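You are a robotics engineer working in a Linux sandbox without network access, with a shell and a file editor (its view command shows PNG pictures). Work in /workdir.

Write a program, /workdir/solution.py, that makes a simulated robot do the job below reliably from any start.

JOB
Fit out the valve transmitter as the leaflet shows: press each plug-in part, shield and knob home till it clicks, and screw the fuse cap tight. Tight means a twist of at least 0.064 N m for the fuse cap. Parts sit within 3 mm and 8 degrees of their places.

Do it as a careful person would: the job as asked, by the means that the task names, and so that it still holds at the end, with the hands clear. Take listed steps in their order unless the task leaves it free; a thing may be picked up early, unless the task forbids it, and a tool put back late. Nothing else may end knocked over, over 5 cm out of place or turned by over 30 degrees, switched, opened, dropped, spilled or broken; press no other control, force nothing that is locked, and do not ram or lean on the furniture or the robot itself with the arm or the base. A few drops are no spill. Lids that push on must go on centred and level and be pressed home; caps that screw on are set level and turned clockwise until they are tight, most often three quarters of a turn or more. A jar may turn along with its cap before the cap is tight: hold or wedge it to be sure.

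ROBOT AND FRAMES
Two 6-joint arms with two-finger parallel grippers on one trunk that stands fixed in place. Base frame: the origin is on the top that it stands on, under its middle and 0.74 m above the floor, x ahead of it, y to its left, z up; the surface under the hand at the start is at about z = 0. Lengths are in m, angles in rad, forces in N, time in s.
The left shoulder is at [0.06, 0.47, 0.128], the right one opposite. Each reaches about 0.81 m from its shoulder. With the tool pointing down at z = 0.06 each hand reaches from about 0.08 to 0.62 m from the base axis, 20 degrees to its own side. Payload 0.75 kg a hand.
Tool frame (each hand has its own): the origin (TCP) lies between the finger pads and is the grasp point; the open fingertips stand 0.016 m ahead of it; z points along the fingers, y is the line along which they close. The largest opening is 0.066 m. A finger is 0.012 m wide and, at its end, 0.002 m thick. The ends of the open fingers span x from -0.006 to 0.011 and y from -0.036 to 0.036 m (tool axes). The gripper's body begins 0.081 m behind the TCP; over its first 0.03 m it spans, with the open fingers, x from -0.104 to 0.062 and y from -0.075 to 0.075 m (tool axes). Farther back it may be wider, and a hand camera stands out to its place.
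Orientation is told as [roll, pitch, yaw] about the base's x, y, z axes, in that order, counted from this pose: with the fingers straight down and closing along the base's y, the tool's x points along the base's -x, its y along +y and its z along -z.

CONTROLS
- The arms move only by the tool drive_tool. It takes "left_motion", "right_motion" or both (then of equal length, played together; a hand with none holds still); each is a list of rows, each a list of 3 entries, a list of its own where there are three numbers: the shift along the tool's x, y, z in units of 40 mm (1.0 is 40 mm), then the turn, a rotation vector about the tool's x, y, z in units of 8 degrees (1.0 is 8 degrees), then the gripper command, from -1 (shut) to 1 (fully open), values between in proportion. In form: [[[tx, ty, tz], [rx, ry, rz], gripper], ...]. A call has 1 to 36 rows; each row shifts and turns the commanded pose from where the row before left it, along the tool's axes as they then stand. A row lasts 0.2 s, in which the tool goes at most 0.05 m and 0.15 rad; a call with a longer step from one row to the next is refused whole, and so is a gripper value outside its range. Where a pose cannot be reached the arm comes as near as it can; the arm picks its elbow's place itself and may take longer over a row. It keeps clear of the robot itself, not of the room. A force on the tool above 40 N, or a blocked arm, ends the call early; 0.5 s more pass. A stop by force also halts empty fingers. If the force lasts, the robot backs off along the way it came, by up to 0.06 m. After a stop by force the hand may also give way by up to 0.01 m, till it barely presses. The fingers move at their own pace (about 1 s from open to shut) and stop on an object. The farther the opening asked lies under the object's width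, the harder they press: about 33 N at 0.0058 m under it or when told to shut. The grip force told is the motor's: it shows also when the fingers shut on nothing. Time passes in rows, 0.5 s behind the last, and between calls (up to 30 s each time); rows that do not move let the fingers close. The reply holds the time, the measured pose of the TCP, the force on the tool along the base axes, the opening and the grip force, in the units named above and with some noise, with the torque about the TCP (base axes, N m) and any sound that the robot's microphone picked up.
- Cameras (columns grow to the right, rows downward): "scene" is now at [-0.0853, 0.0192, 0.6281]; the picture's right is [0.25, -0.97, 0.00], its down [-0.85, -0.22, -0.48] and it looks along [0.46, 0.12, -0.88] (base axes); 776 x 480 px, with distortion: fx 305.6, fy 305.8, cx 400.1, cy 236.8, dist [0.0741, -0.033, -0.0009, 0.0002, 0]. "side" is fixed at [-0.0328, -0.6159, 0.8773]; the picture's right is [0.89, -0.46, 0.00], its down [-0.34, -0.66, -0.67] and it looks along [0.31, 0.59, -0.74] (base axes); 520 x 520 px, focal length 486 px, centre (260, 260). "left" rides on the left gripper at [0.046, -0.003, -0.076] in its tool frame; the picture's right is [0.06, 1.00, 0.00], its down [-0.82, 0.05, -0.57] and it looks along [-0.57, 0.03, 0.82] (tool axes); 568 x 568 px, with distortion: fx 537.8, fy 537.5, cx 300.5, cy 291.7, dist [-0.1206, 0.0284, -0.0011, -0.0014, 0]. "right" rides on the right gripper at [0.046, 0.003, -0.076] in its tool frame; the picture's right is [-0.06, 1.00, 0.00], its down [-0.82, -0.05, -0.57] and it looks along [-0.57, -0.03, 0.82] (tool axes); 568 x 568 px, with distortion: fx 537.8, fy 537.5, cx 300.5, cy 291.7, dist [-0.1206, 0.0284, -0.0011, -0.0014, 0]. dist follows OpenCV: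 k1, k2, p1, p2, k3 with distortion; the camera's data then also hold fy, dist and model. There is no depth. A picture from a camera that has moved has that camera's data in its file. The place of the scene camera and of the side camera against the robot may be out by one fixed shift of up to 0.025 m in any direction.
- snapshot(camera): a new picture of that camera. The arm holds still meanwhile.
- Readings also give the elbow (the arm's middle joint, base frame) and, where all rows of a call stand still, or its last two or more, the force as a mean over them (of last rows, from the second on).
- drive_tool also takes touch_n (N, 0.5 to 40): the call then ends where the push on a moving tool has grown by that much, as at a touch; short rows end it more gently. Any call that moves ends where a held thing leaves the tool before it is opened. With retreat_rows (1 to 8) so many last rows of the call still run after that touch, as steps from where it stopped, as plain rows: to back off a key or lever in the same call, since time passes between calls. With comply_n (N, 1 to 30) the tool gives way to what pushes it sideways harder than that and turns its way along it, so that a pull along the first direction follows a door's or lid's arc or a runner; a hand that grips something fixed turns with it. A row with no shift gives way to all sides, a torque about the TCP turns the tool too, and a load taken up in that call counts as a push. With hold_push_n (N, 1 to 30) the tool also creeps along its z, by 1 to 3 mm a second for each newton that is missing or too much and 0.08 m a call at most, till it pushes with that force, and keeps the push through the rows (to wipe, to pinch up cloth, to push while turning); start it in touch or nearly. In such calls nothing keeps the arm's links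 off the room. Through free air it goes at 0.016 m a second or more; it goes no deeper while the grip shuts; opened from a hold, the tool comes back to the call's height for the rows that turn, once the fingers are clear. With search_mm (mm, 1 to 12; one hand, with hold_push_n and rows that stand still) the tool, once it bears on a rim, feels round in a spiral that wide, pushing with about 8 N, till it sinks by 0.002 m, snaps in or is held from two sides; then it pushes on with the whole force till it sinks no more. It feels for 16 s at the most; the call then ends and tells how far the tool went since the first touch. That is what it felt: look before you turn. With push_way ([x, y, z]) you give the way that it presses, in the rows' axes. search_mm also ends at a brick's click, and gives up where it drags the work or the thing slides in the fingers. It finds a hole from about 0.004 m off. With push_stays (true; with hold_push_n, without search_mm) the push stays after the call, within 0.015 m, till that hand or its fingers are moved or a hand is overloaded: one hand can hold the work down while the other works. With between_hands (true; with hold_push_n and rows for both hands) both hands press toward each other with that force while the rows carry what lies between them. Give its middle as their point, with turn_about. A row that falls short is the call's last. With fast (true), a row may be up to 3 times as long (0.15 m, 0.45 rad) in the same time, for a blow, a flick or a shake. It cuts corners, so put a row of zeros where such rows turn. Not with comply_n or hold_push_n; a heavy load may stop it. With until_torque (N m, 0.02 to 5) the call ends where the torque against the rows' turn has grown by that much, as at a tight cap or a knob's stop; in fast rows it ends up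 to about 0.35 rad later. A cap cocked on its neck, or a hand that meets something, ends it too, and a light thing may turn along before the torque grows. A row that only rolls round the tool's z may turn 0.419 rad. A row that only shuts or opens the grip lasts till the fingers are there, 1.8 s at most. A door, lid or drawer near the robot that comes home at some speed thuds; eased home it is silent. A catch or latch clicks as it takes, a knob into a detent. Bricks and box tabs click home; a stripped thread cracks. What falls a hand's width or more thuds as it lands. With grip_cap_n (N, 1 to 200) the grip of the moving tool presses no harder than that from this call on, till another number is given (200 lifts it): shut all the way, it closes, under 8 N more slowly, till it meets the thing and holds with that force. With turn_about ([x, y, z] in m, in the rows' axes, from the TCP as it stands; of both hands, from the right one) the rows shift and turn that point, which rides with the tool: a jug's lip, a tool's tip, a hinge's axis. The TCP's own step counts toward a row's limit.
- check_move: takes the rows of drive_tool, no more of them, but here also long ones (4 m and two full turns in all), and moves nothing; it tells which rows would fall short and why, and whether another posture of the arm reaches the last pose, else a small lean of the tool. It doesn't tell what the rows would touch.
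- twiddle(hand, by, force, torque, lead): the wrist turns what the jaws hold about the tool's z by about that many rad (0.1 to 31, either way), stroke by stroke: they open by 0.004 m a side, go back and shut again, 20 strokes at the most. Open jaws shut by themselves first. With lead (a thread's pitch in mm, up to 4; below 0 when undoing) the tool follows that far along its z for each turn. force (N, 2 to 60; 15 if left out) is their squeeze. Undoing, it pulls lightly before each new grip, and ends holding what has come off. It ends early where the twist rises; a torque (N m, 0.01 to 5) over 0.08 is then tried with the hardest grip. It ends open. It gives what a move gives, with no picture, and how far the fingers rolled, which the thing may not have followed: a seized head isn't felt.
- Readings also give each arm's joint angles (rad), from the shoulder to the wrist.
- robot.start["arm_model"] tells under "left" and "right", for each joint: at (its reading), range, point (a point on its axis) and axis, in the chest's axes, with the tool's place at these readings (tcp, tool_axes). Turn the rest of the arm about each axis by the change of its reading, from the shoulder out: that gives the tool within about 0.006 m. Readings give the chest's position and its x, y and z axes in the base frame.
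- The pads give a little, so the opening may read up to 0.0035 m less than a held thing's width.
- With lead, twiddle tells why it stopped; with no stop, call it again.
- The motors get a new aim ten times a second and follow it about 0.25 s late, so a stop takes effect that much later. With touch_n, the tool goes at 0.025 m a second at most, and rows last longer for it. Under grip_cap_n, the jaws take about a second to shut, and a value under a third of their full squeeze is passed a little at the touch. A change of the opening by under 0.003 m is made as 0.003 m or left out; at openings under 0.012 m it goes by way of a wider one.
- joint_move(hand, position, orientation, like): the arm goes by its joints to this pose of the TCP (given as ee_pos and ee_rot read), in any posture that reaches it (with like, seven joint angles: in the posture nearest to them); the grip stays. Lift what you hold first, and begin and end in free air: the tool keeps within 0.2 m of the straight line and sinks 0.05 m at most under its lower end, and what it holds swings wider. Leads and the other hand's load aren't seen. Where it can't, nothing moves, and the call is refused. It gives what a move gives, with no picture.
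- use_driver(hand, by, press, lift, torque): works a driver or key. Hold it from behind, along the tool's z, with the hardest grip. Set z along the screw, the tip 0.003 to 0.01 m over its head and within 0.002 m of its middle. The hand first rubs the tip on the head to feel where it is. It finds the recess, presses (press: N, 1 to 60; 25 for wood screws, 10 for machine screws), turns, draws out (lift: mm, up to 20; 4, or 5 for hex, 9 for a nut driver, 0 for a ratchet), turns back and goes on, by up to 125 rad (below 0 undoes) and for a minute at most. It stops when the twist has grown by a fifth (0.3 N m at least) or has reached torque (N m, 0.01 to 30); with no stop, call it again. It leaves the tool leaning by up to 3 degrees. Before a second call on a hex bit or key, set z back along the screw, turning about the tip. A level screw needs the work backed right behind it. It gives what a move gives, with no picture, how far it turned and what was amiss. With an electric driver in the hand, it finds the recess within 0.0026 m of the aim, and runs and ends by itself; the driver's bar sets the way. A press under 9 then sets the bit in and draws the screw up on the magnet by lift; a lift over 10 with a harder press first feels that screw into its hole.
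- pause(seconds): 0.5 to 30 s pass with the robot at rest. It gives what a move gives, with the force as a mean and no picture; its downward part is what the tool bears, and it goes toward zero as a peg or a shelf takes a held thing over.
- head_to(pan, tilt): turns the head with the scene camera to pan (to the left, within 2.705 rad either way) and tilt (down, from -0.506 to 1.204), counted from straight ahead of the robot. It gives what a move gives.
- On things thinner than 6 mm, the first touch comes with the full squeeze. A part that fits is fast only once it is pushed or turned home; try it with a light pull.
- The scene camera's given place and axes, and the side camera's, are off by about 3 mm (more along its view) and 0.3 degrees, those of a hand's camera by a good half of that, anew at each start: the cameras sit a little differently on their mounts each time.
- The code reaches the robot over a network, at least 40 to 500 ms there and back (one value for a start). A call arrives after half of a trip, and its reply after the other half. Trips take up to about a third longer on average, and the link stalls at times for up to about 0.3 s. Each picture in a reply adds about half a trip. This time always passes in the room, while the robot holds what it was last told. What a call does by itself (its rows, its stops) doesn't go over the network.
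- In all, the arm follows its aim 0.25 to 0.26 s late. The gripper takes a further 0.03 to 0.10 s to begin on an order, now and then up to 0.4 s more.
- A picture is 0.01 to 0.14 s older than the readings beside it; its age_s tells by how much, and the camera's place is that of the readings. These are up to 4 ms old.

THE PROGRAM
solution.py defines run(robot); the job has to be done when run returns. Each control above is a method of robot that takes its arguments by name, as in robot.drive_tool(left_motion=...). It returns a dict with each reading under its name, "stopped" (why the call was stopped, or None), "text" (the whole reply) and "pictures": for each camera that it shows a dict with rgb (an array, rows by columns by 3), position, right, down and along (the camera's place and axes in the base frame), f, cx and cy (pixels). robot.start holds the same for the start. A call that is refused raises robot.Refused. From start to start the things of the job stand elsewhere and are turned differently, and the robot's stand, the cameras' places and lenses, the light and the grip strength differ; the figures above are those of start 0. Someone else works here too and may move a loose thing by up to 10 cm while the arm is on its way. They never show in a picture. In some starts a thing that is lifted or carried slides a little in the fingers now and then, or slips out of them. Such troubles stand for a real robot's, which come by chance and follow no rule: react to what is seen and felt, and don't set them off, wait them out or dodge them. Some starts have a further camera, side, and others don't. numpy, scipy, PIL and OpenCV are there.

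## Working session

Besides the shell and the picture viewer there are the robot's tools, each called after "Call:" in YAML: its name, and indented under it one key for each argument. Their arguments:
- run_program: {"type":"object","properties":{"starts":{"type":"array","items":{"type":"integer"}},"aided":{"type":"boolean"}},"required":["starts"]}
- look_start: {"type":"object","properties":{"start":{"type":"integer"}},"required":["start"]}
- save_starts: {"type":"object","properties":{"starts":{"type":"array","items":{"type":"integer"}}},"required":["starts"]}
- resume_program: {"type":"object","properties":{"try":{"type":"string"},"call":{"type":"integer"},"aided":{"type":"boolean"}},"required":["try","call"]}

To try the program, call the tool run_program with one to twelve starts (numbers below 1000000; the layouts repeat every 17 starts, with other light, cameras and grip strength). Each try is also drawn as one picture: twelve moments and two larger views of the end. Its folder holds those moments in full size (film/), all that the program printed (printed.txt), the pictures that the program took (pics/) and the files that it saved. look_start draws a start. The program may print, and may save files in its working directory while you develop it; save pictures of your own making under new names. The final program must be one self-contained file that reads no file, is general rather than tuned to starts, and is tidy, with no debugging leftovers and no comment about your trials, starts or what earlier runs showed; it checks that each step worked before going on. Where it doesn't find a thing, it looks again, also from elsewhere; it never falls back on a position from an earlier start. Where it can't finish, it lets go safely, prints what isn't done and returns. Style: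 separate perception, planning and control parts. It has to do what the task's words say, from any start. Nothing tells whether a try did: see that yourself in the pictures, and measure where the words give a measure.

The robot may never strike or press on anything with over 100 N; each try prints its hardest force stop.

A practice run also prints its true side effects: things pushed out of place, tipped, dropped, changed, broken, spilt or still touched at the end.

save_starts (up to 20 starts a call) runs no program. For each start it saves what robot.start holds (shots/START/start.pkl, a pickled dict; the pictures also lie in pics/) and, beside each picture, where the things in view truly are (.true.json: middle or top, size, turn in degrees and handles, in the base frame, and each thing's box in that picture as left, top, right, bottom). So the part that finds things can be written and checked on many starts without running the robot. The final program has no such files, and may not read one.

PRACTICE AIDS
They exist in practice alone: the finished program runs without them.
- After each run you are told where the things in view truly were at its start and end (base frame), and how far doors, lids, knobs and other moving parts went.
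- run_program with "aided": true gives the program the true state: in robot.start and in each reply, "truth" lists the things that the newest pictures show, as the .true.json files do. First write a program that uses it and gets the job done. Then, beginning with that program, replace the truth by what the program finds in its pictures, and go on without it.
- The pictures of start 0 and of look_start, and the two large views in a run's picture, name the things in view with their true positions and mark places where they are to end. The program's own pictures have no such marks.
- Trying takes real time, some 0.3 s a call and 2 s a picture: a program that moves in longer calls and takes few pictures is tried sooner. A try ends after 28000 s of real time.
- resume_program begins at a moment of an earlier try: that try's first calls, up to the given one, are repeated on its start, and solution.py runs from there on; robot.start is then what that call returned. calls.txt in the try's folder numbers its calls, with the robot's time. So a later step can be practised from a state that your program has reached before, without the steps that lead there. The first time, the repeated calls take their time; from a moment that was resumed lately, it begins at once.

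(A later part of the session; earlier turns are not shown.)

```bash
cd /workdir && cat src/f_vision.py src/h_calibration.py
```

```text
# ======================================================================
# Perception: pictures, and fitting outlines to them
# ======================================================================

def camera_pose(data):
    axes = np.array([data["right"], data["down"], data["along"]]).T
    return make_pose(Rotation.from_matrix(axes).as_matrix(), data["position"])


class Picture:
    """One picture with its lens; `pose` is the best estimate of where the camera was."""

    def __init__(self, data, side=None, read_q=None, opening=None):
        self.side, self.read_q, self.opening = side, read_q, opening
        self.rgb = np.asarray(data["rgb"])
        self.pose = camera_pose(data)
        self.lens = np.array([[data["f"], 0, data["cx"]], [0, data.get("fy", data["f"]), data["cy"]], [0, 0, 1]])
        self.distortion = np.array(data.get("dist", np.zeros(5)), float)
        self.size = np.array(self.rgb.shape[1::-1])
        self.blocked = np.zeros(self.rgb.shape[:2], bool)
        self.table = np.zeros(3)
        self._tones = None

    @property
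    def tones(self):
        """The colours on a scale on which noise is alike in light and shade."""
        if self._tones is None:
            self._tones = cv2.GaussianBlur(16 * np.sqrt(self.rgb.astype(np.float32) + 6), (0, 0), 0.8)
        return self._tones

    def pixels(self, points):
        """Where points in the camera's frame show."""
        depth = np.maximum(points[..., Z], 1e-3)
        x, y = np.clip(points[..., X] / depth, -1.7, 1.7), np.clip(points[..., Y] / depth, -1.7, 1.7)
        k1, k2, p1, p2, k3 = self.distortion
        r = x * x + y * y
        gain = 1 + r * (k1 + r * (k2 + r * k3))
        bent = np.stack([x * gain + 2 * p1 * x * y + p2 * (r + 2 * x * x),
                         y * gain + 2 * p2 * x * y + p1 * (r + 2 * y * y)], -1)
        return bent * np.diag(self.lens)[:2] + self.lens[:2, 2]

    def project(self, points):
        """Where points in the base frame show."""
        return self.pixels((points - self.pose[:3, 3]) @ self.pose[:3, :3])

    def sharpness(self, pose):
        """Pixels to the millimetre on a thing, within the range over which edge searches scale with it."""
        return np.clip(self.lens[0, 0] * MM / np.linalg.norm(pose[:3, 3] - self.pose[:3, 3]) / 1.6, 1, 2)

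    def shows(self, pixels, border=3):
        """Which pixels are in the picture and not behind the fingers."""
        inside = ((pixels > border) & (pixels < self.size - 1 - border)).all(-1)
        index = np.clip(pixels, 0, self.size - 1).astype(int)
        return inside & ~self.blocked[index[..., 1], index[..., 0]]

    def block_fingers(self, mount, margin=1.2 * MM):
        mask = np.zeros(self.blocked.shape, np.uint8)
        for sign, pair in itertools.product((-1, 1), zip(FINGER, FINGER[1:])):
            corners = np.array([(x, sign * (self.opening / 2 + y), z + margin) for z, least, most, thickness in pair
                                for x in (least - margin, most + margin) for y in (-margin / 2, thickness + margin)])
            seen = move_points(inverse(mount), corners)
            straight = seen[:, :2] / np.maximum(seen[:, 2:], 0.004)
            rim = cv2.convexHull(straight.astype(np.float32))[:, 0]
            rim = np.clip(np.linspace(rim, np.roll(rim, -1, 0), 8, axis=1).reshape(-1, 2), -0.8, 0.8)
            cv2.fillPoly(mask, [self.pixels(np.c_[rim, np.ones(len(rim))]).round().astype(np.int32)], 1)
        self.blocked = mask > 0


def screened(points, eye, screens, margin=0.5 * MM):
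    """Which points are hidden from the eye by the screens, which are (outline, pose) pairs."""
    hidden = np.zeros(len(points), bool)
    for outline, pose in screens:
        into = inverse(pose)
        hidden |= outline.hides(move_points(into, points), into[:3, :3] @ eye + into[:3, 3], -margin)
    return hidden


def edge_samples(picture, outline, pose, screens=()):
    """The visible edge points of a thing: in its own frame, as pixels, and their direction there."""
    eye = inverse(pose) @ picture.pose[:, 3]
    points, directions = outline.seen_from(eye[:3])
    world = move_points(pose, points)
    pixels = picture.project(world)
    shows = picture.shows(pixels) & ((world - picture.pose[:3, 3]) @ picture.pose[:3, Z] > 0.02)
    shows[shows] = ~screened(world[shows], picture.pose[:3, 3], screens)
    ahead = picture.project(move_points(pose, points[shows] + 1e-4 * directions[shows]))
    return points[shows], pixels[shows], unit(ahead - pixels[shows])


def sample_image(image, pixels):
    pixels = pixels.astype(np.float32)
    return cv2.remap(image, pixels[..., 0], pixels[..., 1], cv2.INTER_LINEAR, borderMode=cv2.BORDER_REPLICATE)


class EdgeMatch:
    """The edges in a picture that lie near those of an outline, and how they pull on its pose."""

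    def __init__(self, picture, outline, pose, width, screens=()):
        points, pixels, tangents = edge_samples(picture, outline, pose, screens)
        self.width, self.count = width, len(points)
        if not self.count:
            return
        normals = np.c_[-tangents[:, 1], tangents[:, 0]]
        reach = int(3 * width + 2)
        across = pixels[:, None] + np.arange(-reach - 1, reach + 2)[:, None] * normals[:, None]
        profile = sum(sample_image(picture.tones, across + k * tangents[:, None]) for k in (-1.5, 0, 1.5)) / 3
        slope = np.linalg.norm(profile[:, 2:] - profile[:, :-2], axis=2) / 3.46
        before, here, after = slope[:, :-2], slope[:, 1:-1], slope[:, 2:]
        peak = (here > before) & (here >= after) & (here > 1)
        nudge = 0.5 * (before - after) / np.minimum(before - 2 * here + after, -1e-6)
        self.offsets = np.arange(-reach + 1, reach) + np.where(peak, nudge, 0)
        self.strengths = np.where(peak, here / (here + 4), 0)
        view = inverse(picture.pose) @ pose
        seen = move_points(view, points)
        pull = np.c_[normals, -(normals * seen[:, :2]).sum(1) / seen[:, Z]] * picture.lens[0, 0] / seen[:, 2:]
        pull = pull @ view[:3, :3]
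        self.jacobian = np.c_[pull, np.cross(points, pull)]

    def equations(self, change):
        """Information matrix and vector for a change of pose, and the share of edges that then agree."""
        misses = self.offsets - (self.jacobian @ change)[:, None]
        votes = self.strengths * np.exp(-0.5 * (misses / self.width) ** 2)
        total = votes.sum(1)
        trust = total / (total + 0.08)
        weighted = self.jacobian.T * trust / (2 * self.width) ** 2
        return weighted @ self.jacobian, weighted @ ((votes * self.offsets).sum(1) / (total + 1e-9)), trust.mean()


@dataclass
class Fit:
    pose: np.ndarray
    agreement: float
    count: int
    information: np.ndarray


def fit_outline(picture, outline, guess, spread, widths=(3, 2, 1.5, 1, 0.8), screens=()):
    """Fits a thing's pose to one picture; spread is how far the guess may be off, in the thing's frame."""
    prior = np.diag(np.asarray(spread, float) ** -2)
    pose = guess
    for width in widths:
        match = EdgeMatch(picture, outline, pose, width, screens)
        if match.count < 8:
            return Fit(guess, 0.0, 0, np.zeros((6, 6)))
        drift, change = to_vector(inverse(guess) @ pose), np.zeros(6)
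        for _ in range(5):
            matrix, vector, agreement = match.equations(change)
            change = np.linalg.solve(matrix + prior, vector - prior @ drift)
        pose = pose @ from_vector(change)
    return Fit(pose, agreement, match.count, matrix)


def oriented_edges(tones):
    """For each of eight directions, how much edge runs that way at each pixel."""
    gx, gy = cv2.Sobel(tones, -1, 1, 0) / 8, cv2.Sobel(tones, -1, 0, 1) / 8
    xx, xy, yy = (gx * gx).sum(2), (gx * gy).sum(2), (gy * gy).sum(2)
    maps = []
    for angle in np.arange(8) * np.pi / 8:
        c, s = np.float32(np.cos(angle)), np.float32(np.sin(angle))
        across = np.maximum(c * c * yy - 2 * c * s * xy + s * s * xx, 0)
        edge = np.maximum(np.sqrt(across) - 1.5 * np.sqrt(np.maximum(xx + yy - across, 0)), 0)
        maps.append(cv2.GaussianBlur(edge / (edge + 8), (0, 0), 0.8))
    return np.array(maps)


def edge_maps(picture, scale):
    """The oriented edges of the shrunk picture."""
    tones = cv2.resize(picture.tones, None, fx=1 / scale, fy=1 / scale, interpolation=cv2.INTER_AREA)
    blocked = cv2.resize(picture.blocked.astype(np.uint8), tones.shape[1::-1]) > 0
    return np.where(blocked, np.float32(0.15), oriented_edges(tones))


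def direction_bins(tangents):
    return np.round(np.arctan2(tangents[..., 1], tangents[..., 0]) / np.pi * 8).astype(int) % 8


def search_outline(picture, outline, guesses, reach):
    """Slides the outline over the picture, up to reach pixels from each guess; gives the best pose."""
    half = reach // 2
    maps = np.pad(edge_maps(picture, 2), ((0, 0), (half, half), (half, half)), constant_values=0.15)
    best = (-1, None)
    for guess in guesses:
        points, pixels, tangents = edge_samples(picture, outline, guess)
        if len(points) < 20:
            continue
        cells = np.round(pixels / 2 - 0.25).astype(int)
        score = sum(maps[k, y:y + 2 * half + 1, x:x + 2 * half + 1]
                    for (x, y), k in zip(cells, direction_bins(tangents))) / len(points)
        if score.max() > best[0]:
            slide = 2 * (np.array(np.unravel_index(score.argmax(), score.shape))[::-1] - half)
            best = (score.max(), (guess, points, pixels + slide))
    if best[1] is None:
        return guesses[0]
    guess, points, pixels = best[1]
    seen = move_points(inverse(picture.pose) @ guess, points)
    _, turn, move = cv2.solvePnP(seen, pixels, picture.lens, picture.distortion, np.zeros(3), np.zeros(3), True)
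    return picture.pose @ from_vector(np.r_[move.ravel(), turn.ravel()]) @ inverse(picture.pose) @ guess


# ======================================================================
# Perception: where the hands and their cameras really are
# ======================================================================

OFFSET_SPREAD = np.array([0.015, 0.01, 0.01, 0.04, 0.04, 0.04])
SEATING_SPREAD = np.array([0.003] * 3 + [0.008] * 2)
MOUNT_SPREAD = np.array([0.002] * 3 + [0.004] * 3)
CHASSIS_SPREAD = np.array([0.03, 0.03, 0.05])
READING_SPREAD = np.array([0.0003] * 3 + [0.0013] * 3)


def adjoint(pose):
    """Carries a small motion, shift then turn, from a pose's own frame into the outer one."""
    axes = pose[:3, :3]
    return np.block([[axes, np.cross(pose[:3, 3], axes.T).T], [np.zeros((3, 3)), axes]])


class Calibration:
    """The chassis pose, joint offsets, camera mounts and arm seatings that best explain views of the chassis."""

    def __init__(self, mounts, chassis):
        self.given_mounts, self.first_chassis = mounts, chassis
        self.spread = np.r_[CHASSIS_SPREAD, np.tile(np.r_[OFFSET_SPREAD, MOUNT_SPREAD, SEATING_SPREAD], 2)]
        self.sightings = []
        self.adopt(np.zeros(len(self.spread)))

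    def adopt(self, numbers):
        self.numbers = numbers
        self.chassis = self.first_chassis @ shift(*numbers[:2]) @ spin(Z, numbers[2])
        arms = dict(zip(SIDES, numbers[3:].reshape(2, -1)))
        self.offsets = {side: arms[side][:6] for side in SIDES}
        self.mounts = {side: self.given_mounts[side] @ from_vector(arms[side][6:12]) for side in SIDES}
        self.kinematics = {side: Kinematics(side, from_vector(np.r_[arms[side][12:], 0])) for side in SIDES}

    def camera(self, side, read_q):
        return self.kinematics[side].tool(read_q + self.offsets[side]) @ self.mounts[side]

    def place(self, picture):
        picture.pose = self.camera(picture.side, picture.read_q)
        picture.block_fingers(self.mounts[picture.side])

    def misfits(self, numbers):
        self.adopt(numbers)
        rows = []
        for side in SIDES:
            own = [sighting for sighting in self.sightings if sighting[0] == side]
            if own:
                read_q, unview, whitener = (np.array(column) for column in list(zip(*own))[1:])
                error = inverse(self.camera(side, read_q)) @ self.chassis @ unview
                vectors = np.c_[error[:, :3, 3], Rotation.from_matrix(error[:, :3, :3]).as_rotvec()]
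                rows.append((whitener @ vectors[..., None]).ravel())
        return np.concatenate(rows + [numbers / self.spread])

    def sight(self, picture, fit):
        """Keeps a fit of the chassis if it is sound."""
        if fit.count < 120 or fit.agreement < 0.55:
            return
        view = inverse(picture.pose) @ fit.pose
        carry = adjoint(view)
        scatter = carry @ np.linalg.inv(fit.information + np.eye(6)) @ carry.T + np.diag(READING_SPREAD ** 2)
        whitener = np.linalg.inv(np.linalg.cholesky(scatter))
        self.sightings.append((picture.side, picture.read_q, inverse(view), whitener))

    def solve(self):
        for loss, scale in (("soft_l1", 3), ("cauchy", 3)):
            self.adopt(least_squares(self.misfits, self.numbers, x_scale=self.spread, loss=loss, f_scale=scale).x)

    def learn(self, pictures):
        """Calibrates from scratch; gives, for each arm, how many views agree with the result."""
        for rough in (True, False):
            self.sightings = []
            for picture in pictures:
                self.place(picture)
                guess = self.chassis
                if len(edge_samples(picture, CHASSIS_OUTLINE, guess)[0]) < (300 if rough else 120):
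                    continue
                if rough:
                    changes = shift(z=np.array([-0.012, 0, 0.012]))[:, None] @ spin(Z, np.linspace(-0.08, 0.08, 5))
                    guesses = picture.pose @ changes.reshape(-1, 4, 4) @ inverse(picture.pose) @ guess
                    guess = search_outline(picture, CHASSIS_OUTLINE, guesses, 110)
                widths = (4, 3, 2, 1.5, 1, 0.8) if rough else (2, 1.5, 1, 0.8, 0.7)
                self.sight(picture, fit_outline(picture, CHASSIS_OUTLINE, guess, [0.01] * 3 + [0.05] * 3, widths))
            self.solve()
        for picture in pictures:
            self.place(picture)
        sides = sorted((sighting[0] for sighting in self.sightings), key=SIDES.index)
        errors = np.linalg.norm(self.misfits(self.numbers)[:6 * len(sides)].reshape(-1, 6), axis=1)
        return {side: sum(s == side and error < 7 for s, error in zip(sides, errors)) for side in SIDES}


def find_chassis(picture):
    """The chassis in a picture of the head's camera, as a pose level on the table; None if it is not seen."""
    guesses = [shift(0.33, 0.015, DECK_HEIGHT + rise) @ spin(Z, turn)
               for rise in (-0.03, 0, 0.03) for turn in np.linspace(-0.2, 0.2, 9)]
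    guess = search_outline(picture, CHASSIS_OUTLINE, guesses, 90)
    fit = fit_outline(picture, CHASSIS_OUTLINE, guess, [0.02] * 6)
    if fit.agreement < 0.55:
        return None
    return shift(fit.pose[X, 3], fit.pose[Y, 3], DECK_HEIGHT) @ spin(Z, np.arctan2(fit.pose[Y, X], fit.pose[X, X]))


def anchor_head_picture(picture, chassis):
    """Corrects the head camera's place by where it sees the chassis."""
    guesses = shift(z=np.array([-0.025, 0, 0.025])) @ chassis
    guess = search_outline(picture, CHASSIS_OUTLINE, guesses, 50)
    fit = fit_outline(picture, CHASSIS_OUTLINE, guess, [0.02] * 3 + [0.006] * 3)
    if fit.agreement > 0.5:
        picture.pose = chassis @ inverse(fit.pose) @ picture.pose


def find_leaflet(picture, chassis):
    """The leaflet's pose from a picture of the head's camera; None if it is not seen."""
    maps = edge_maps(picture, 2)
    best = (0, None)
    slides = shift(*np.meshgrid(np.arange(-0.06, 0.061, 0.004), np.arange(-0.16, 0.161, 0.004))).reshape(-1, 4, 4)
    for turn, lean in itertools.product(np.arange(-10, 11, 1.5) * DEG, LEAFLET_LEAN + np.array([-4, 0, 4]) * DEG):
        guess = chassis @ shift(0.2, 0, 0.005 - DECK_HEIGHT) @ spin(Z, turn) @ spin(Y, -lean)
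        points, _, tangents = edge_samples(picture, LEAFLET_OUTLINE, guess)
        pixels = picture.project(move_points(slides @ guess, points))
        cells = (np.clip(pixels, 0, picture.size - 2) / 2).astype(int)
        score = (maps[direction_bins(tangents), cells[..., 1], cells[..., 0]] * picture.shows(pixels)).mean(1)
        if score.max() > best[0]:
            best = (score.max(), slides[score.argmax()] @ guess)
    if best[1] is None:
        return None
    fit = fit_outline(picture, LEAFLET_OUTLINE, best[1], [0.002, 0.005, 0.003, 0.02, 0.02, 0.01], (2, 1.5, 1))
    return fit.pose if fit.agreement > 0.6 else None
```

```bash
cd /workdir && cat src/i_detect.py src/k_bench.py
```

```text
# ======================================================================
# Perception: measuring a part
# ======================================================================

VIEW_SLACK = np.array([0.0004] * 3 + [0.002] * 3)


def pose_prior(kind, pose, frame, spread):
    """What is known of a part's pose, in its own frame, if it may be off by a spread in another frame."""
    carry = adjoint(inverse(frame) @ pose)
    return carry.T @ np.diag(np.asarray(spread, float) ** -2) @ carry + np.diag([0] * 5 + [1e8 * kind.is_round])


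def resting_prior(part, reach=0.004, turn=0.1):
    return pose_prior(part.kind, part.pose, shift(*part.middle), (reach, reach, 0.0008, 0.008, 0.008, turn))


def fit_views(pictures, outline, guess, prior, widths, screens=(), slack=VIEW_SLACK):
    """Fits one pose to several pictures, each of which may be a little off; gives it and how each picture sees it."""
    own_prior = np.diag(slack ** -2)
    pose, errors = guess, np.zeros((len(pictures), 6))

    def as_seen():
        return [p.pose @ from_vector(error) @ inverse(p.pose) @ pose for p, error in zip(pictures, errors)]

    for width in widths:
        views = []
        for index, (picture, seen) in enumerate(zip(pictures, as_seen())):
            match = EdgeMatch(picture, outline, seen, width * picture.sharpness(seen), screens)
            if match.count >= 8:
                views.append((index, match, adjoint(inverse(seen) @ picture.pose)))
        drift, change, steps = to_vector(inverse(guess) @ pose), np.zeros(6), np.zeros_like(errors)
        for _ in range(3):
            matrix, vector, solvers = prior.copy(), -prior @ drift, []
            for index, match, carry in views:
                information, pull, _ = match.equations(change + carry @ steps[index])
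                own = np.linalg.inv(carry.T @ information @ carry + own_prior)
                own_pull, link = carry.T @ pull - own_prior @ errors[index], information @ carry
                matrix += information - link @ own @ link.T
                vector += pull - link @ own @ own_pull
                solvers.append((index, own, own_pull, link))
            change = np.linalg.solve(matrix, vector)
            for index, own, own_pull, link in solvers:
                steps[index] = own @ (own_pull - link.T @ change)
        pose, errors = pose @ from_vector(change), errors + steps
    return pose, as_seen()


def edge_evidence(picture, outline, pose, screens=()):
    """For each edge point in sight, how clearly the picture has an edge there that runs the right way, from 0 to 1."""
    _, pixels, tangents = edge_samples(picture, outline, pose, screens)
    if not len(pixels):
        return np.zeros(0)
    normals = np.c_[-tangents[:, 1], tangents[:, 0]]
    grid = np.stack(np.meshgrid(np.arange(-2, 3), (-1.5, 0, 1.5)), -1).reshape(-1, 2)
    patches = sample_image(picture.tones, pixels[:, None] + grid[:, :1] * normals[:, None] + grid[:, 1:] * tangents[:, None])
    patches = patches.reshape(-1, 3, 5, 3)
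    across = np.linalg.norm((patches[:, :, 2:] - patches[:, :, :-2]).mean(1), axis=2).max(1) / 2
    along = np.linalg.norm((patches[:, 2, 1:4] - patches[:, 0, 1:4]).mean(1), axis=1) / 3
    edge = np.maximum(across - 2 * along - 0.4, 0)
    return edge / (edge + 2.5)


def colour_features(rgb):
    red, green, blue = np.moveaxis(np.log(rgb.astype(np.float32) + 4), -1, 0)
    return np.stack([red - green, blue - green, (red + green + blue) / 3], -1)


def colour_match(features, colour):
    return np.exp(-0.25 * (((features - np.float32(colour[0])) / np.float32(colour[1])) ** 2).sum(-1))


def seen_colours(picture, kind, pose, screens):
    """The colour, against the table's, of each coloured stretch of a part; nan where it is out of sight."""
    eye = (inverse(pose) @ picture.pose[:, 3])[:3]
    colours = np.full((len(kind.colours), 3), np.nan)
    for row, (bottom, top, _) in zip(colours, kind.colours):
        grid = np.meshgrid(*[np.linspace(-0.45, 0.45, 3) * half for half in kind.half], np.linspace(bottom, top, 4))
        points = np.stack(grid, -1).reshape(-1, 3) * MM
        if abs(pose[Z, Z]) < 0.7:
            points[:, :2] += 0.6 * unit(eye[:2]) * kind.half * MM
        world = move_points(pose, points)
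        pixels = picture.project(world)
        shows = picture.shows(pixels) & ~screened(world, picture.pose[:3, 3], screens)
        if shows.mean() > 0.6:
            row[:] = np.median(colour_features(sample_image(picture.rgb, pixels[None, shows])[0]), 0) - picture.table
    return colours


def best_pictures(pictures, point, screens, count):
    """The pictures that show a point best."""
    showing = [p for p in pictures if p.shows(p.project(point), 25) and (inverse(p.pose) @ np.r_[point, 1])[Z] > 0.03
               and not screened(point[None], p.pose[:3, 3], screens)[0]]
    return sorted(showing, key=lambda p: np.linalg.norm(p.pose[:3, 3] - point))[:count]


def likeness(kind, pictures, poses, screens):
    """How well a part's edges and colours match the pictures, each with its own pose of the part; from 0 to 1."""
    edges = [edge_evidence(p, kind.outline, pose, screens) for p, pose in zip(pictures, poses)]
    colours = [seen_colours(p, kind, pose, screens) for p, pose in zip(pictures, poses)]
    matches = []
    for index, (_, _, colour) in enumerate(kind.colours):
        found = [row[index] for row in colours if not np.isnan(row[index, 0])]
        matches.append(colour_match(np.median(found, 0), colour) if found else 0.4)
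    return float(np.concatenate(edges + [np.zeros(30)]).mean() * np.mean(matches) ** 0.5)


def appraise(part, pictures, screens, widths=(2.5, 1.6, 1)):
    """Refines the pose of a part on the table, and scores how well it matches."""
    pictures = best_pictures(pictures, part.middle, screens, 5)
    part.pose, seen = fit_views(pictures, part.kind.outline, part.pose, resting_prior(part), widths, screens)
    part.score = likeness(part.kind, pictures, seen, screens)
    return part


def slid_guesses(picture, outline, pose, plane, screens, reach=0.012, count=3):
    """The likeliest poses of a thing that may have slid in the x-y plane of a frame, and turned in it."""
    maps = edge_maps(picture, 3)
    steps = np.arange(-reach, reach + 1e-6, 0.001)
    slides = np.stack(np.meshgrid(steps, steps), -1).reshape(-1, 2) @ plane[:3, :2].T
    guesses = []
    for turn in np.arange(-32, 33, 4) * DEG:
        guess = plane @ spin(Z, turn) @ inverse(plane) @ pose
        points, _, tangents = edge_samples(picture, outline, guess, screens)
        pixels = picture.project(move_points(guess, points) + slides[:, None])
        cells = (np.clip(pixels, 0, picture.size - 3) / 3).astype(int)
        found = np.where(picture.shows(pixels), maps[direction_bins(tangents), cells[..., 1], cells[..., 0]], 0.15)
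        scores = found.sum(1) / (len(points) + 20)
        guesses.append((scores.max(), shift(*slides[scores.argmax()]) @ guess))
    return [guess for _, guess in sorted(guesses, key=lambda pair: -pair[0])[:count]]


def track(picture, kind, pose, plane, screens, spread, slack=VIEW_SLACK):
    """Measures a part near where it is expected, unless it has clearly slid; gives its pose and edge evidence."""
    results = []
    for index, guess in enumerate([pose] + slid_guesses(picture, kind.outline, pose, plane, screens)):
        prior = pose_prior(kind, guess, plane, spread)
        widths = (2, 1.4, 1) if index else (4, 3, 2, 1.4, 1)
        seen = fit_views([picture], kind.outline, guess, prior, widths, screens, slack)[1][0]
        evidence = np.r_[edge_evidence(picture, kind.outline, seen, screens), np.zeros(15)].mean()
        results.append((evidence - 0.06 * bool(index), seen, evidence))
    trace("   track", np.array([r[2] for r in results]) * 100, [to_vector(inverse(plane) @ r[1] @ inverse(pose) @ plane)[[0, 1, 5]] * (1e3, 1e3, 57) for r in results])
    return max(results, key=lambda result: result[0])[1:]


# ======================================================================
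# Perception: finding parts on the table
# ======================================================================

CELL = 0.0015
LEAST_SCORE = 0.25
LEVELS = np.array([0, 5, 10, 15, 20, 30, 38]) * MM


class TopView:
    """Edges and colours of many pictures, laid together on level planes over a patch of the table."""

    def __init__(self, pictures, low, high, screens, is_open):
        self.low = np.array(low)
        self.x, self.y = np.meshgrid(*[np.arange(a, b, CELL) for a, b in zip(low, high)])
        self.is_open = is_open(np.stack([self.x, self.y, np.full_like(self.x, 0.005)], -1))
        edges = np.zeros((len(LEVELS), 8) + self.x.shape, np.float32)
        colours = np.zeros((len(LEVELS),) + self.x.shape + (3,), np.float32)
        weights = np.full((len(LEVELS),) + self.x.shape, 1e-3, np.float32)
        for picture in pictures:
            for level, height in enumerate(LEVELS):
                window, pixels, weight = self.coverage(picture, height, screens)
                if window is not None:
                    edges[level][(slice(None),) + window] += weight * oriented_edges(sample_image(picture.tones, pixels))
                    features = colour_features(sample_image(picture.rgb, pixels)) - picture.table
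                    colours[level][window] += weight[..., None] * features
                    weights[level][window] += weight
        self.edges = edges / (weights[:, None] + 0.25)
        self.colours = colours / weights[..., None]

    def coverage(self, picture, height, screens):
        """The cells that a picture shows at a height: their window, their pixels and how well they are seen."""
        coarse = np.stack(np.broadcast_arrays(self.x[::4, ::4], self.y[::4, ::4], height), -1)
        eye = picture.pose[:3, 3]
        steep = unit(eye - coarse)[..., Z]
        shows = picture.shows(picture.project(coarse)) & (steep > 0.6) & ((coarse - eye) @ picture.pose[:3, Z] > 0.03)
        shows[shows] = ~screened(coarse[shows], eye, screens)
        if not shows.any():
            return None, None, None
        rows, columns = np.nonzero(shows)
        window = np.s_[4 * rows.min():4 * rows.max() + 1, 4 * columns.min():4 * columns.max() + 1]
        pixels = picture.project(np.stack(np.broadcast_arrays(self.x[window], self.y[window], height), -1))
        weight = np.kron(shows * steep ** 4, np.ones((4, 4)))[window] * picture.shows(pixels)
        return window, pixels, cv2.erode(weight.astype(np.float32), np.ones((3, 3)))

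    def summed(self, maps, offsets):
        """For each cell, the mean of what the maps hold at the offsets from it."""
        total = np.zeros(self.x.shape, np.float32)
        rows, columns = total.shape
        for image, (dx, dy) in zip(maps, np.round(offsets / CELL).astype(int)):
            total[max(-dy, 0):rows - max(dy, 0), max(-dx, 0):columns - max(dx, 0)] += \
                image[max(dy, 0):rows + min(dy, 0), max(dx, 0):columns + min(dx, 0)]
        return total / len(offsets)

    def scores(self, kind, pose, tints):
        """How much each cell looks like the middle of a part in this pose."""
        points, directions = kind.outline.seen_from((inverse(pose) @ (0, 0, 5, 1))[:3])
        points, directions = move_points(pose, points), directions @ pose[:3, :3].T
        kept = np.flatnonzero(np.abs(directions[:, Z]) < 0.8)
        kept = kept[::max(len(kept) // 45, 1)]
        levels, ways = np.abs(points[kept, Z:] - LEVELS).argmin(1), direction_bins(directions[kept, :2])
        edge = self.summed([self.edges[level, way] for level, way in zip(levels, ways)], points[kept, :2])
        spots = [(tint, (pose @ (0, 0, z * MM, 1))[:2]) for tint, (bottom, top, _) in zip(tints, kind.colours)
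                 for z in np.linspace(bottom, top, 3)]
        tint = self.summed([image for image, _ in spots], np.array([offset for _, offset in spots]))
        return edge * np.sqrt(tint + 0.05)

    def candidates(self, kind, posture, count):
        """The likeliest places of a kind of part in a posture."""
        rest = resting_pose(kind, posture)
        upright = abs(rest[Z, Z]) > 0.7
        level = np.abs((kind.height if upright else 2 * rest[Z, 3] / MM - 2) * MM - LEVELS).argmin()
        tints = [cv2.blur(colour_match(self.colours[level], colour), (3, 3)) for _, _, colour in kind.colours]
        turns = [0.0] if upright and kind.is_round else np.arange(0, 360, 6 if kind.height > 55 else 10) * DEG
        best, best_turn = np.zeros(self.x.shape, np.float32), np.zeros(self.x.shape)
        for turn in turns:
            scores = self.scores(kind, spin(Z, turn) @ rest, tints) * self.is_open
            best_turn[scores > best] = turn
            best = np.maximum(best, scores)
        found = []
        for _ in range(count):
            cell = np.unravel_index(best.argmax(), best.shape)
            pose = shift(self.x[cell], self.y[cell]) @ spin(Z, best_turn[cell]) @ rest
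            found.append(Part(kind, pose, posture, float(best[cell])))
            best[np.hypot(self.x - self.x[cell], self.y - self.y[cell]) < 0.012] = 0
        return found

    def leave_out(self, part):
        points = np.stack([self.x, self.y, np.full_like(self.x, part.middle[Z])], -1)
        self.is_open &= part.solids()[0].distance(points) > 0.003


def marks_evidence(pictures, kind, pose, screens):
    """The summed evidence for a part's one-ended details, and the number of points that it rests on."""
    prior = pose_prior(kind, pose, pose, [0.001] * 3 + [0.01] * 3)
    seen = fit_views(pictures, kind.outline, pose, prior, (1.2, 0.8), screens)[1]
    evidence = np.concatenate([edge_evidence(p, kind.marks, view, screens) for p, view in zip(pictures, seen)])
    return evidence.sum(), len(evidence)


def right_way_round(part, pictures, screens):
    """Of a lying part and the same part turned end for end, the one that matches better."""
    turned = part.pose @ shift(z=part.kind.height * MM) @ spin(int(np.abs(part.pose[Z, :2]).argmax()), np.pi)
    both = [appraise(Part(part.kind, pose, part.posture), pictures, screens) for pose in (part.pose, turned)]
    merits = np.array([candidate.score for candidate in both])
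    near = best_pictures(pictures, part.middle, screens, 5)
    if part.kind.marks is not None and near:
        for index, candidate in enumerate(both):
            total, count = marks_evidence(near, part.kind, candidate.pose, screens)
            merits[index] += (total + 0.1 * 10) / (count + 10)
    trace("   way round", part.kind.name, merits * 100, [c.score for c in both])
    best = both[merits.argmax()]
    best.sure = np.ptp(merits) > 0.12 and part.kind.name != "shield"
    return best


def find_parts(view, pictures, screens, lacking, known, any_posture):
    """Looks for so many parts of each kind, the biggest first, apart from the known ones."""
    found = []
    for part in known:
        view.leave_out(part)
    for kind in sorted((KINDS[name] for name in lacking), key=lambda k: -k.bulk):
        postures = postures_of(kind) if any_posture else postures_of(kind)[:1]
        candidates = [appraise(candidate, pictures, screens) for posture in postures
                      for candidate in view.candidates(kind, posture, lacking[kind.name] + (6 if kind.bulk < 1500 else 2))]
        chosen = []
        for part in sorted(candidates, key=lambda candidate: -candidate.score):
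            clashes = any(part.overlaps(other) for other in known + found + chosen)
            if part.score > LEAST_SCORE and not clashes and len(chosen) < lacking[kind.name]:
                chosen.append(part if abs(part.pose[Z, Z]) > 0.7 else right_way_round(part, pictures, screens))
                view.leave_out(part)
        found += chosen
    return found


# ======================================================================
# Perception: what is known of the bench
# ======================================================================

UNKNOWN_HEIGHT = 0.045
# Until the chassis and the leaflet are found, the arms stay out of everywhere that they may be.
UNKNOWN_SOLIDS = [Solid.box(shift(), (0.17, 0.48), (-0.22, 0.25), (0, 0.115)),
                  Solid.box(shift(), (0.46, 0.9), (-0.32, 0.35), (0, 0.14)),
                  Solid.box(shift(), (0.52, 0.9), (-0.32, 0.35), (0, 0.29)),
                  Solid.box(shift(), (-1, 1), (0.585, 0.9), (0, 1)), Solid.box(shift(), (0.68, 1), (-1, 1), (0, 1))]


class Bench:
    def __init__(self):
        self.calibration = None
        self.leaflet = None
        self.surveyed = False
        self.parts = []
        self.last_seen = []     # near where parts have gone missing
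        self.table_colours = dict.fromkeys(SIDES, np.zeros(3))

    @property
    def chassis(self):
        return self.calibration.chassis

    def fixtures(self):
        if self.leaflet is None:
            return list(UNKNOWN_SOLIDS)
        return chassis_solids(self.chassis) + [leaflet_solid(self.leaflet)]

    def loose_parts(self):
        return [part for part in self.parts if part.posture != "fitted"]

    def solids(self, without=()):
        """Everything that is in an arm's way."""
        return self.fixtures() + [solid for part in self.parts if part not in without for solid in part.solids()]

    def screens(self):
        return [(BULK_OUTLINE, self.chassis), (LEAFLET_OUTLINE, self.leaflet)]

    def screens_round(self, part):
        """All that may hide a part."""
        others = [(other.kind.outline, other.pose) for other in self.parts if other is not part]
        return self.screens() + [(CHASSIS_OUTLINE, self.chassis)] + others

    def lose(self, part, near):
        self.parts.remove(part)
        self.last_seen.append(near)

    def lacking(self):
        """How many parts of each kind have yet to be found."""
        return Counter(PART_COUNTS) - Counter(part.kind.name for part in self.parts)

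    def is_open(self, points, margin=0.0):
        """Which points, just over the table, are clear of its fixtures."""
        on_table = (points - self.chassis[:3, 3]) @ self.chassis[:3, :2] / MM
        free = ((on_table > TABLE[0]) & (on_table < TABLE[1])).all(-1)
        in_leaflet = (points - self.leaflet[:3, 3]) @ self.leaflet[:3, :2] / MM
        free &= (in_leaflet[..., X] < 0) | (np.abs(in_leaflet[..., Y]) > LEAFLET_SIZE[1] / 2)
        bulk = [box_solid(self.chassis, corners) for corners in [FOOTPRINT] + RACKS]
        for solid in bulk + POLE_SOLIDS + base_solids("left") + base_solids("right"):
            free &= solid.distance(points) > margin
        return free

    def open_table(self, spacing, margin=0.0):
        """A grid of points just over the table, where there are no fixtures."""
        x, y = np.meshgrid(*[np.arange(low * MM, high * MM, spacing) for low, high in zip(*TABLE)])
        points = move_points(self.chassis, np.c_[x.ravel(), y.ravel(), np.full(x.size, 0.01 - DECK_HEIGHT)])
        return points[self.is_open(points, margin) & (points[:, X] > -0.02)]

    def note_table_colour(self, picture):
        points = self.open_table(0.012, 0.004) * (1, 1, 0)
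        pixels = picture.project(points)
        shows = picture.shows(pixels) & ((points - picture.pose[:3, 3]) @ picture.pose[:3, Z] > 0.03)
        shows[shows] = ~screened(points[shows], picture.pose[:3, 3], self.screens(), 0.003)
        if shows.sum() > 25:
            colours = colour_features(sample_image(picture.rgb, pixels[None, shows])[0])
            self.table_colours[picture.side] = np.median(colours, 0)
        picture.table = self.table_colours[picture.side]
```

```bash
cd /workdir && cat src/m_paths.py src/n_views.py src/o_grasps.py
```

```text
# ======================================================================
# Planning: free space and paths
# ======================================================================

FAR = 0.04
TRAVEL_CLEARANCE = 0.012
JOINT_WEIGHT = np.array([1.6, 1.6, 1.3, 0.8, 0.8, 0.6])
NO_LOAD = np.zeros((0, 4))


def arm_balls(kinematics, q, opening, load=NO_LOAD):
    """Centres (..., n, 3) and radii (n) of the balls on the upper arm, the forearm and the hand."""
    hand = np.concatenate([GRIPPER_BALLS, finger_balls(opening), load])
    groups = zip(kinematics.links(q), (UPPER_ARM_BALLS, FOREARM_BALLS, hand))
    return [(move_points(pose, balls[:, :3]), balls[:, 3]) for pose, balls in groups]


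def gap_between(centres, radii, other_centres, other_radii):
    squares = (centres ** 2).sum(-1)[..., :, None] + (other_centres ** 2).sum(-1)[..., None, :]
    apart = np.sqrt(np.maximum(squares - 2 * centres @ np.swapaxes(other_centres, -1, -2), 0))
    return (apart - radii[:, None] - other_radii).min((-1, -2), initial=FAR + 0.02)


def gap_to_solids(centres, radii, solids, gap):
    """Narrows the gaps found so far, up to FAR, by those between each set of balls (m, n, 3) and the solids."""
    gap = np.minimum(gap, FAR)
    low, high = (centres - radii[:, None]).min(1), (centres + radii[:, None]).max(1)
    for solid in solids:
        middle = solid.pose[:3, 3]
        apart = np.maximum(low - middle - solid.extent, middle - solid.extent - high).max(1)
        near = (apart < gap) & (gap > -0.006)
        if near.any():
            gap[near] = np.minimum(gap[near], (solid.distance(centres[near]) - radii).min(1))
    return gap


class FreeSpace:
    """What one arm has to keep clear of at present."""

    def __init__(self, kinematics, offsets, table_height, solids, other_q):
        side = kinematics.side
        self.side, self.kinematics, self.table_height = side, kinematics, table_height
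        self.low, self.high = JOINT_RANGE[side] + offsets
        self.solids = solids + base_solids(OTHER_SIDE[side]) + POLE_SOLIDS
        groups = arm_balls(NOMINAL[OTHER_SIDE[side]], other_q, FULL_OPENING)
        centres, radii = (np.concatenate(column) for column in zip(*groups))
        self.other_arm = centres[radii > 0.012], radii[radii > 0.012] + 0.03

    def joint_room(self, q):
        """How far the joint nearest to its limit is from it; negative where q is out of range."""
        return np.nan_to_num(np.minimum(q - self.low, self.high - q).min(-1), nan=-1.0)

    def clearance(self, q, opening, load=NO_LOAD):
        """The least gap, up to FAR, at each of the postures q (m, 6); negative where one is not usable."""
        return self.gaps(q, opening, load).min(0)

    def gaps(self, q, opening, load=NO_LOAD):
        """As clearance, with the gap between the table and the fingertips or their load told apart."""
        gaps = np.full((2, len(q)), -1.0)
        usable = np.flatnonzero(self.joint_room(q) > 0)
        for start in range(0, len(usable), 400):
            chunk = usable[start:start + 400]
            gaps[:, chunk] = self._gaps(q[chunk], opening, load)
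        return gaps

    def _gaps(self, q, opening, load):
        upper, fore, hand = arm_balls(self.kinematics, q, opening, load)
        heights = hand[0][..., Z] - hand[1] - self.table_height
        own = len(GRIPPER_BALLS)
        gap = np.minimum(heights[:, :own].min(1), (fore[0][..., Z] - fore[1]).min(1) - self.table_height)
        for balls, solids in ((hand, self.solids + base_solids(self.side)), (fore, self.solids), (upper, self.solids)):
            gap = gap_to_solids(*balls, solids, gap)
        clear = gap > -0.002
        bulky = hand[1] > 0.012
        upper, fore = (upper[0][clear], upper[1]), (fore[0][clear], fore[1])
        body = hand[0][clear][:, bulky], hand[1][bulky]
        sticking_out = hand[0][clear, :own - 3], hand[1][:own - 3]
        gap[clear] = np.min([gap[clear], gap_between(*body, *upper) - 0.015, gap_between(*sticking_out, *fore) + 0.025,
                             gap_between(*body, *self.other_arm), gap_between(*fore, *self.other_arm)], axis=0)
        return gap, heights[:, own:].min(1)


def joint_distance(a, b):
    return np.linalg.norm((a - b) * JOINT_WEIGHT, axis=-1)


def joint_line(start, end, step=0.03):
    return np.linspace(start, end, int(joint_distance(start, end) / step) + 2)


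def straight_line(kinematics, start, end, step=0.004):
    """Postures that take the tool straight from one pose to another."""
    change = to_vector(inverse(start) @ end)
    count = int(max(np.linalg.norm(change[:3]), 0.1 * np.linalg.norm(change[3:])) / step) + 2
    return kinematics.joints(np.array([blend(start, end, share) for share in np.linspace(0, 1, count)]))


class PathFinder:
    """Finds a way between two postures, as a list of corners in joint space."""

    def __init__(self, space, start, goal, opening, load):
        self.space, self.opening, self.load = space, opening, load
        self.ends = np.array([start, goal])
        self.end_gaps = space.clearance(self.ends, opening, load)
        self.random = np.random.default_rng(0)

    def is_free(self, a, b):
        line = joint_line(a, b)
        from_ends = joint_distance(line[:, None], self.ends)
        needed = np.minimum(TRAVEL_CLEARANCE, (self.end_gaps - 0.001 + 0.03 * from_ends).min(1))
        return (self.space.clearance(line, self.opening, self.load) >= needed).all()

    def raised(self, q):
        """Postures with the tool straight above where it is at q."""
        kinematics = self.space.kinematics
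        above = kinematics.joints(shift(z=np.array([0.03, 0.07, 0.12])) @ kinematics.tool(q))
        return [q] + [p for p in above if self.space.joint_room(p) > 0 and self.is_free(q, p)]

    def find(self):
        start, goal = self.ends
        if self.is_free(start, goal):
            return [start, goal]
        trees = [[[end, p] for p in self.raised(end)] for end in (start, goal)]
        for a, b in sorted(itertools.product(*trees), key=lambda pair: sum(joint_distance(*w) for w in pair)):
            if self.is_free(a[-1], b[-1]):
                return self.shortened(a + b[::-1])
        for round_number in range(600):
            low = np.maximum(self.ends.min(0) - 0.3 - round_number / 200, self.space.low)
            high = np.minimum(self.ends.max(0) + 0.3 + round_number / 200, self.space.high)
            sample = self.random.uniform(low, high)
            if self.space.clearance(sample[None], self.opening, self.load)[0] < TRAVEL_CLEARANCE:
                continue
            ways = [self.extend(tree, sample) for tree in trees]
            if all(ways):
                return self.shortened(ways[0] + ways[1][::-1])
        return None

    def extend(self, tree, sample):
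        for way in sorted(tree, key=lambda w: joint_distance(w[-1], sample))[:3]:
            if self.is_free(way[-1], sample):
                tree.append(way + [sample])
                return tree[-1]
        return None

    def shortened(self, corners):
        for _ in range(2):
            dense = [q for a, b in zip(corners, corners[1:]) for q in joint_line(a, b, 0.4)[:-1]] + [corners[-1]]
            corners, i = [dense[0]], 0
            while i < len(dense) - 1:
                i = next((j for j in range(len(dense) - 1, i + 1, -1) if self.is_free(dense[i], dense[j])), i + 1)
                corners.append(dense[i])
            corners.reverse()
        return corners


# ======================================================================
# Planning: where to look from
# ======================================================================

def camera_ring(target, distances, tilts, bearings=12, rolls=12):
    """Camera poses that look at a target from above and from all round."""
    grid = np.meshgrid(distances, np.array(tilts) * DEG, np.arange(bearings) * 2 * np.pi / bearings,
                       np.arange(rolls) * 2 * np.pi / rolls)
    distance, tilt, bearing, roll = (column.ravel() for column in grid)
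    cameras = shift(*target) @ spin(Z, bearing) @ spin(Y, tilt) @ shift(z=distance) @ spin(X, np.pi) @ spin(Z, roll)
    return cameras[(tilt > 0) | (bearing == 0)]


def reachable_views(space, mount, cameras):
    """Those cameras that the arm can safely take up, and its postures for them."""
    q = space.kinematics.joints(cameras @ inverse(mount))
    usable = space.joint_room(q) > 0.04
    usable[usable] = space.clearance(q[usable], FULL_OPENING) > 0.015
    return cameras[usable], q[usable]


def nearest_first(start, postures):
    """The postures in an order that makes for a short tour."""
    left, tour = list(postures), []
    while left:
        start = left.pop(int(np.argmin([joint_distance(start, q) for q in left])))
        tour.append(start)
    return tour


def calibration_views(space, mount, chassis, count, taken):
    """Views of the chassis in postures that differ as much as may be."""
    rings = [camera_ring((chassis @ (0, y, 0, 1))[:3], (0.2, 0.26), (15, 35, 50)) for y in (-0.04, 0.04)]
    postures = reachable_views(space, mount, np.concatenate(rings))[1]
    chosen = list(taken)
    for _ in range(min(count, len(postures))):
        unlike = np.linalg.norm((postures[:, None] - chosen) * (2, 1, 1, 1, 1, 0.7), axis=2).min(1)
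        chosen.append(postures[unlike.argmax()])
    return chosen[len(taken):]


def in_sight(picture, cameras, points, screens):
    """For each camera pose, which points it would show well; the picture lends its lens and finger mask."""
    seen = move_points(inverse(cameras), points)
    pixels = picture.pixels(seen)
    shows = seen[..., Z] > 0.05
    for step in ((0, 0), (-22, 0), (22, 0), (0, 22), (0, -22)):
        shows &= picture.shows(pixels + step)
    eyes = cameras[:, :3, 3]
    shows &= unit(eyes[:, None] - points)[..., Z] > np.cos(42 * DEG)
    for row, eye in zip(shows, eyes):
        row[row] = ~screened(points[row], eye, screens, 6 * MM)
    return shows


def covering_views(views, sights, wanted, least_gain):
    """Picks views, (camera, item) pairs, until each point is in sight as often as wanted, as far as that goes."""
    wanted, sights, chosen = wanted.copy(), sights.copy(), []
    eyes = np.array([camera[:3, 3] for camera, _ in views])
    while len(views):
        gain = sights @ np.maximum(wanted, 0) ** 2
        best = gain.argmax()
        if gain[best] < least_gain:
            break
        chosen.append(views[best][1])
        wanted -= sights[best]
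        sights[np.linalg.norm(eyes - eyes[best], axis=1) < 0.07] &= ~sights[best]
    return chosen


def close_view(spaces, mounts, point, direction, screens, postures):
    """The side and posture for a close look at a point, as nearly as may be from a direction; None if there is none."""
    cameras = camera_ring(point, (0.13, 0.18), (10, 25, 40, 55), 16)
    facing = unit(cameras[:, :3, 3] - point) @ direction
    cameras = cameras[facing > 0.3]
    eyes = np.unique(cameras[:, :3, 3].round(6), axis=0)
    hidden = np.array([eye for eye in eyes if screened(point[None], eye, screens, 0.004)[0]]).reshape(-1, 3)
    cameras = cameras[np.linalg.norm(cameras[:, None, :3, 3] - hidden, axis=2).min(1, initial=1) > 0.001]
    options = []
    for space in spaces:
        for camera, q in zip(*reachable_views(space, mounts[space.side], cameras)):
            ray = camera[:3, 3] - point
            merit = unit(ray) @ direction - 2 * np.linalg.norm(ray) - 0.03 * joint_distance(q, postures[space.side])
            options.append((merit, space.side, q))
    return max(options, key=lambda option: option[0])[1:] if options else None


def view_before_grasp(space, mount, tool, rise, point, least_opening):
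    """A posture near a grasp from which the hand's camera sees a point, and how far the fingers may open there."""
    steps = [(rise, 0), (rise, 0.03), (0.02, 0.04), (0.02, 0.07), (0.005, 0.06), (rise + 0.03, 0.05)]
    tools = np.array([shift(z=up) @ tool @ shift(z=-back) for up, back in steps])
    seen = unit(move_points(inverse(tools @ mount), point[None])[:, 0])
    q = space.kinematics.joints(tools)
    for least_facing, opening in itertools.product(np.cos([17 * DEG, 25 * DEG]), (FULL_OPENING, least_opening)):
        usable = (seen[:, Z] > least_facing) & (space.joint_room(q) > 0.02) & (space.clearance(q, opening) > 0.006)
        if usable.any():
            return q[usable.argmax()], opening
    return q[0], least_opening


# ======================================================================
# Planning: how to hold a part
# ======================================================================

FINGER_CORNERS = np.array([(x, 0, z) for z, least, most, _ in FINGER for x in (least, most)])
LEAST_GAP = 0.0008
LEAST_RISE = 0.036


def pad_points(step=0.001, border=0.0015):
    """Points on the part of a finger's face that can be relied on to hold."""
    heights = np.arange(FINGER[0, 0] - border, -0.012, -step)
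    least, most = (np.interp(-heights, -FINGER[:, 0], FINGER[:, column]) for column in (1, 2))
    return np.array([(x, 0, z) for z, a, b in zip(heights, least, most) for x in np.arange(a + border, b - border, step)])


PAD = pad_points()


@dataclass
class Grasps:
    """Ways to hold a kind of part: tool poses in its frame, the width held and how badly each one holds."""
    poses: np.ndarray
    widths: np.ndarray
    costs: np.ndarray
    press_costs: np.ndarray     # how badly it suits pressing the part home


def hold_costs(kind, across, poses):
    """How badly the pads hold in each tool pose, and how far they are off the axis; across is the half width there."""
    bottom, top, _ = HOLDS[kind.name]
    pads = move_points(poses, PAD) / MM
    touch = (np.abs(pads[..., X]) < (1.0 if kind.is_round else across - 1)) & (pads[..., Z] > bottom) & (pads[..., Z] < top)
    count = touch.sum(1) + 1e-9
    centre = (pads * touch[..., None]).sum(1) / count[:, None]
    lever = (np.linalg.norm(pads - centre[:, None], axis=2) * touch).sum(1) / count
    costs = 6 / np.clip(lever, 0.1, 4.5) + 0.02 * np.abs(centre[:, Z] - 0.6 * kind.height)
    return np.where(lever > 1.2, costs, np.inf), np.abs(centre[:, X])


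@functools.cache
def grasps_of(name):
    """For each tilt of the tool and each height on the part, the best hold, and the best that spares a table under it."""
    kind, rows = KINDS[name], []
    heights = np.arange(-12, kind.height + 14, max(2.5, kind.height / 10))
    x, z = np.meshgrid(np.arange(-18, 18.1), heights)
    for way, width in enumerate(HOLDS[name][2][:1 if kind.half[X] == kind.half[Y] else 2]):
        for tilt in np.arange(-145, 146, 5) * DEG:
            poses = shift(x.ravel() * MM, 0, z.ravel() * MM) @ spin(Y, tilt) @ FINGERS_DOWN
            costs, off_axis = hold_costs(kind, kind.half[way], poses)
            merits = (costs + 0.25 * off_axis).reshape(x.shape)
            beyond = (-np.sign(tilt + 1e-9) * move_points(poses, FINGER_CORNERS)[..., X] / MM).max(1)
            sparing = np.where(beyond.reshape(x.shape) < kind.half[way] - 1.5, merits, np.inf)
            chosen = {row * x.shape[1] + table[row].argmin() for table in (merits, sparing)
                      for row in range(len(heights)) if table[row].min() < 5.5}
            rows += [(spin(Z, way * np.pi / 2) @ poses[i], width * MM, costs[i] + 0.1 * off_axis[i],
                      0.15 * off_axis[i] + 0.3 * (tilt / (60 * DEG)) ** 2) for i in sorted(chosen)]
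    return Grasps(*(np.array(column) for column in zip(*rows)))


def like_turns(kind, finely=False):
    """The turns about its axis that leave a part looking the same."""
    count = (48 if finely else 24) if kind.is_round else 4 if kind.half[X] == kind.half[Y] else 2
    return spin(Z, np.arange(count) * 2 * np.pi / count)


@dataclass(eq=False)
class Place:
    """Somewhere that a part is, or may be put."""
    pose: np.ndarray
    posture: str
    lift: float = 0.0           # how far the part has to rise to be free
    lowest: float = -1.0        # the least height on the part that the fingers may reach down to
    cost: float = 0.0
    slant: float = 0.1          # how far from level the fingers may close
    seat: Seat = None


@dataclass
class Stance:
    """An arm at a part: the part's pose, turned about its axis to suit, and how to come and go."""
    pose: np.ndarray
    opening: float
    rise: float


class Access:
    """For each grasp, what it costs one arm to be at a part in some place; hopeful until `check` is called."""

    def __init__(self, space, kind, place, grasps, setbacks=()):
        self.space, self.grasps, self.checked = space, grasps, False
        self.turned = place.pose @ like_turns(kind, place.posture == "lying")
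        closing, pointing = (grasps.poses[:, :3, axis] @ self.turned[:, Z, :3].T for axis in (Y, Z))
        corners = move_points(grasps.poses, FINGER_CORNERS)
        usable = (np.abs(closing) < place.slant) & (pointing < 0.05) & (corners[..., Z].min(1) > place.lowest)[:, None]
        self.grasp, self.turn = np.nonzero(usable)
        tools = self.turned[self.turn] @ grasps.poses[self.grasp]
        top = max(solid.pose[Z, 3] + solid.extent[Z] for solid in part_solids(kind, place.pose))
        tips = move_points(tools, FINGER_CORNERS[:6])[..., Z].min(1, initial=np.inf)
        self.rises = np.maximum(top - tips + 0.012, max(place.lift + 0.016, LEAST_RISE))
        self.q = space.kinematics.joints(tools)
        room = np.minimum(space.joint_room(self.q), space.joint_room(space.kinematics.joints(shift(z=self.rises) @ tools)))
        q = np.nan_to_num(self.q, nan=1.0)
        costs = 0.1 / np.maximum(room, 1e-3) + 8 * closing[usable] ** 2 + 0.15 * q[:, 3] ** 2 + 0.03 * q[:, 5] ** 2
        costs += 0.3 / np.maximum(q[:, 2] - 0.2, 0.05) ** 2
        for side, tool in setbacks:
            unlike = np.linalg.norm((tools - tool)[:, :3] * (3, 3, 3, 25), axis=(1, 2))
            costs += 5 * (side == space.side) * np.exp(-unlike ** 2)
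        self.choices = np.where(room > 0.025, costs, np.inf)
        self.openings = np.zeros(len(costs))
        self.costs = self.least(self.choices + 0.6)

    def least(self, choices):
        costs = np.full(len(self.grasps.costs), np.inf)
        np.minimum.at(costs, self.grasp, choices)
        return costs

    def check(self, wanted=None):
        """Takes in how near the hand comes to other things; grasps that are not wanted are given up."""
        left = np.isfinite(self.choices) & (True if wanted is None else wanted[self.grasp])
        tightness = np.full(len(left), np.inf)
        widths = self.grasps.widths[self.grasp]
        for width, (spare, penalty) in itertools.product(np.unique(widths), ((0.016, 0), (0.008, 1), (0.005, 3))):
            index = np.flatnonzero(left & (widths == width))
            gap, tip_gap = self.space.gaps(self.q[index], width + spare)
            cost = np.where((gap > LEAST_GAP) & (tip_gap > LEAST_GAP), penalty + 0.008 / np.maximum(gap, 1e-4), np.inf)
            self.openings[index[cost < tightness[index]]] = width + spare
            tightness[index] = np.minimum(tightness[index], cost)
            left[index] = (cost > penalty + 2.5) & (gap > -0.006) & (tip_gap > -0.003)
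        self.choices = self.choices + tightness
        self.costs, self.checked = self.least(self.choices), True

    def stance(self, grasp):
        best = np.where(self.grasp == grasp, self.choices, np.inf).argmin()
        return Stance(self.turned[self.turn[best]], self.openings[best], self.rises[best])
```

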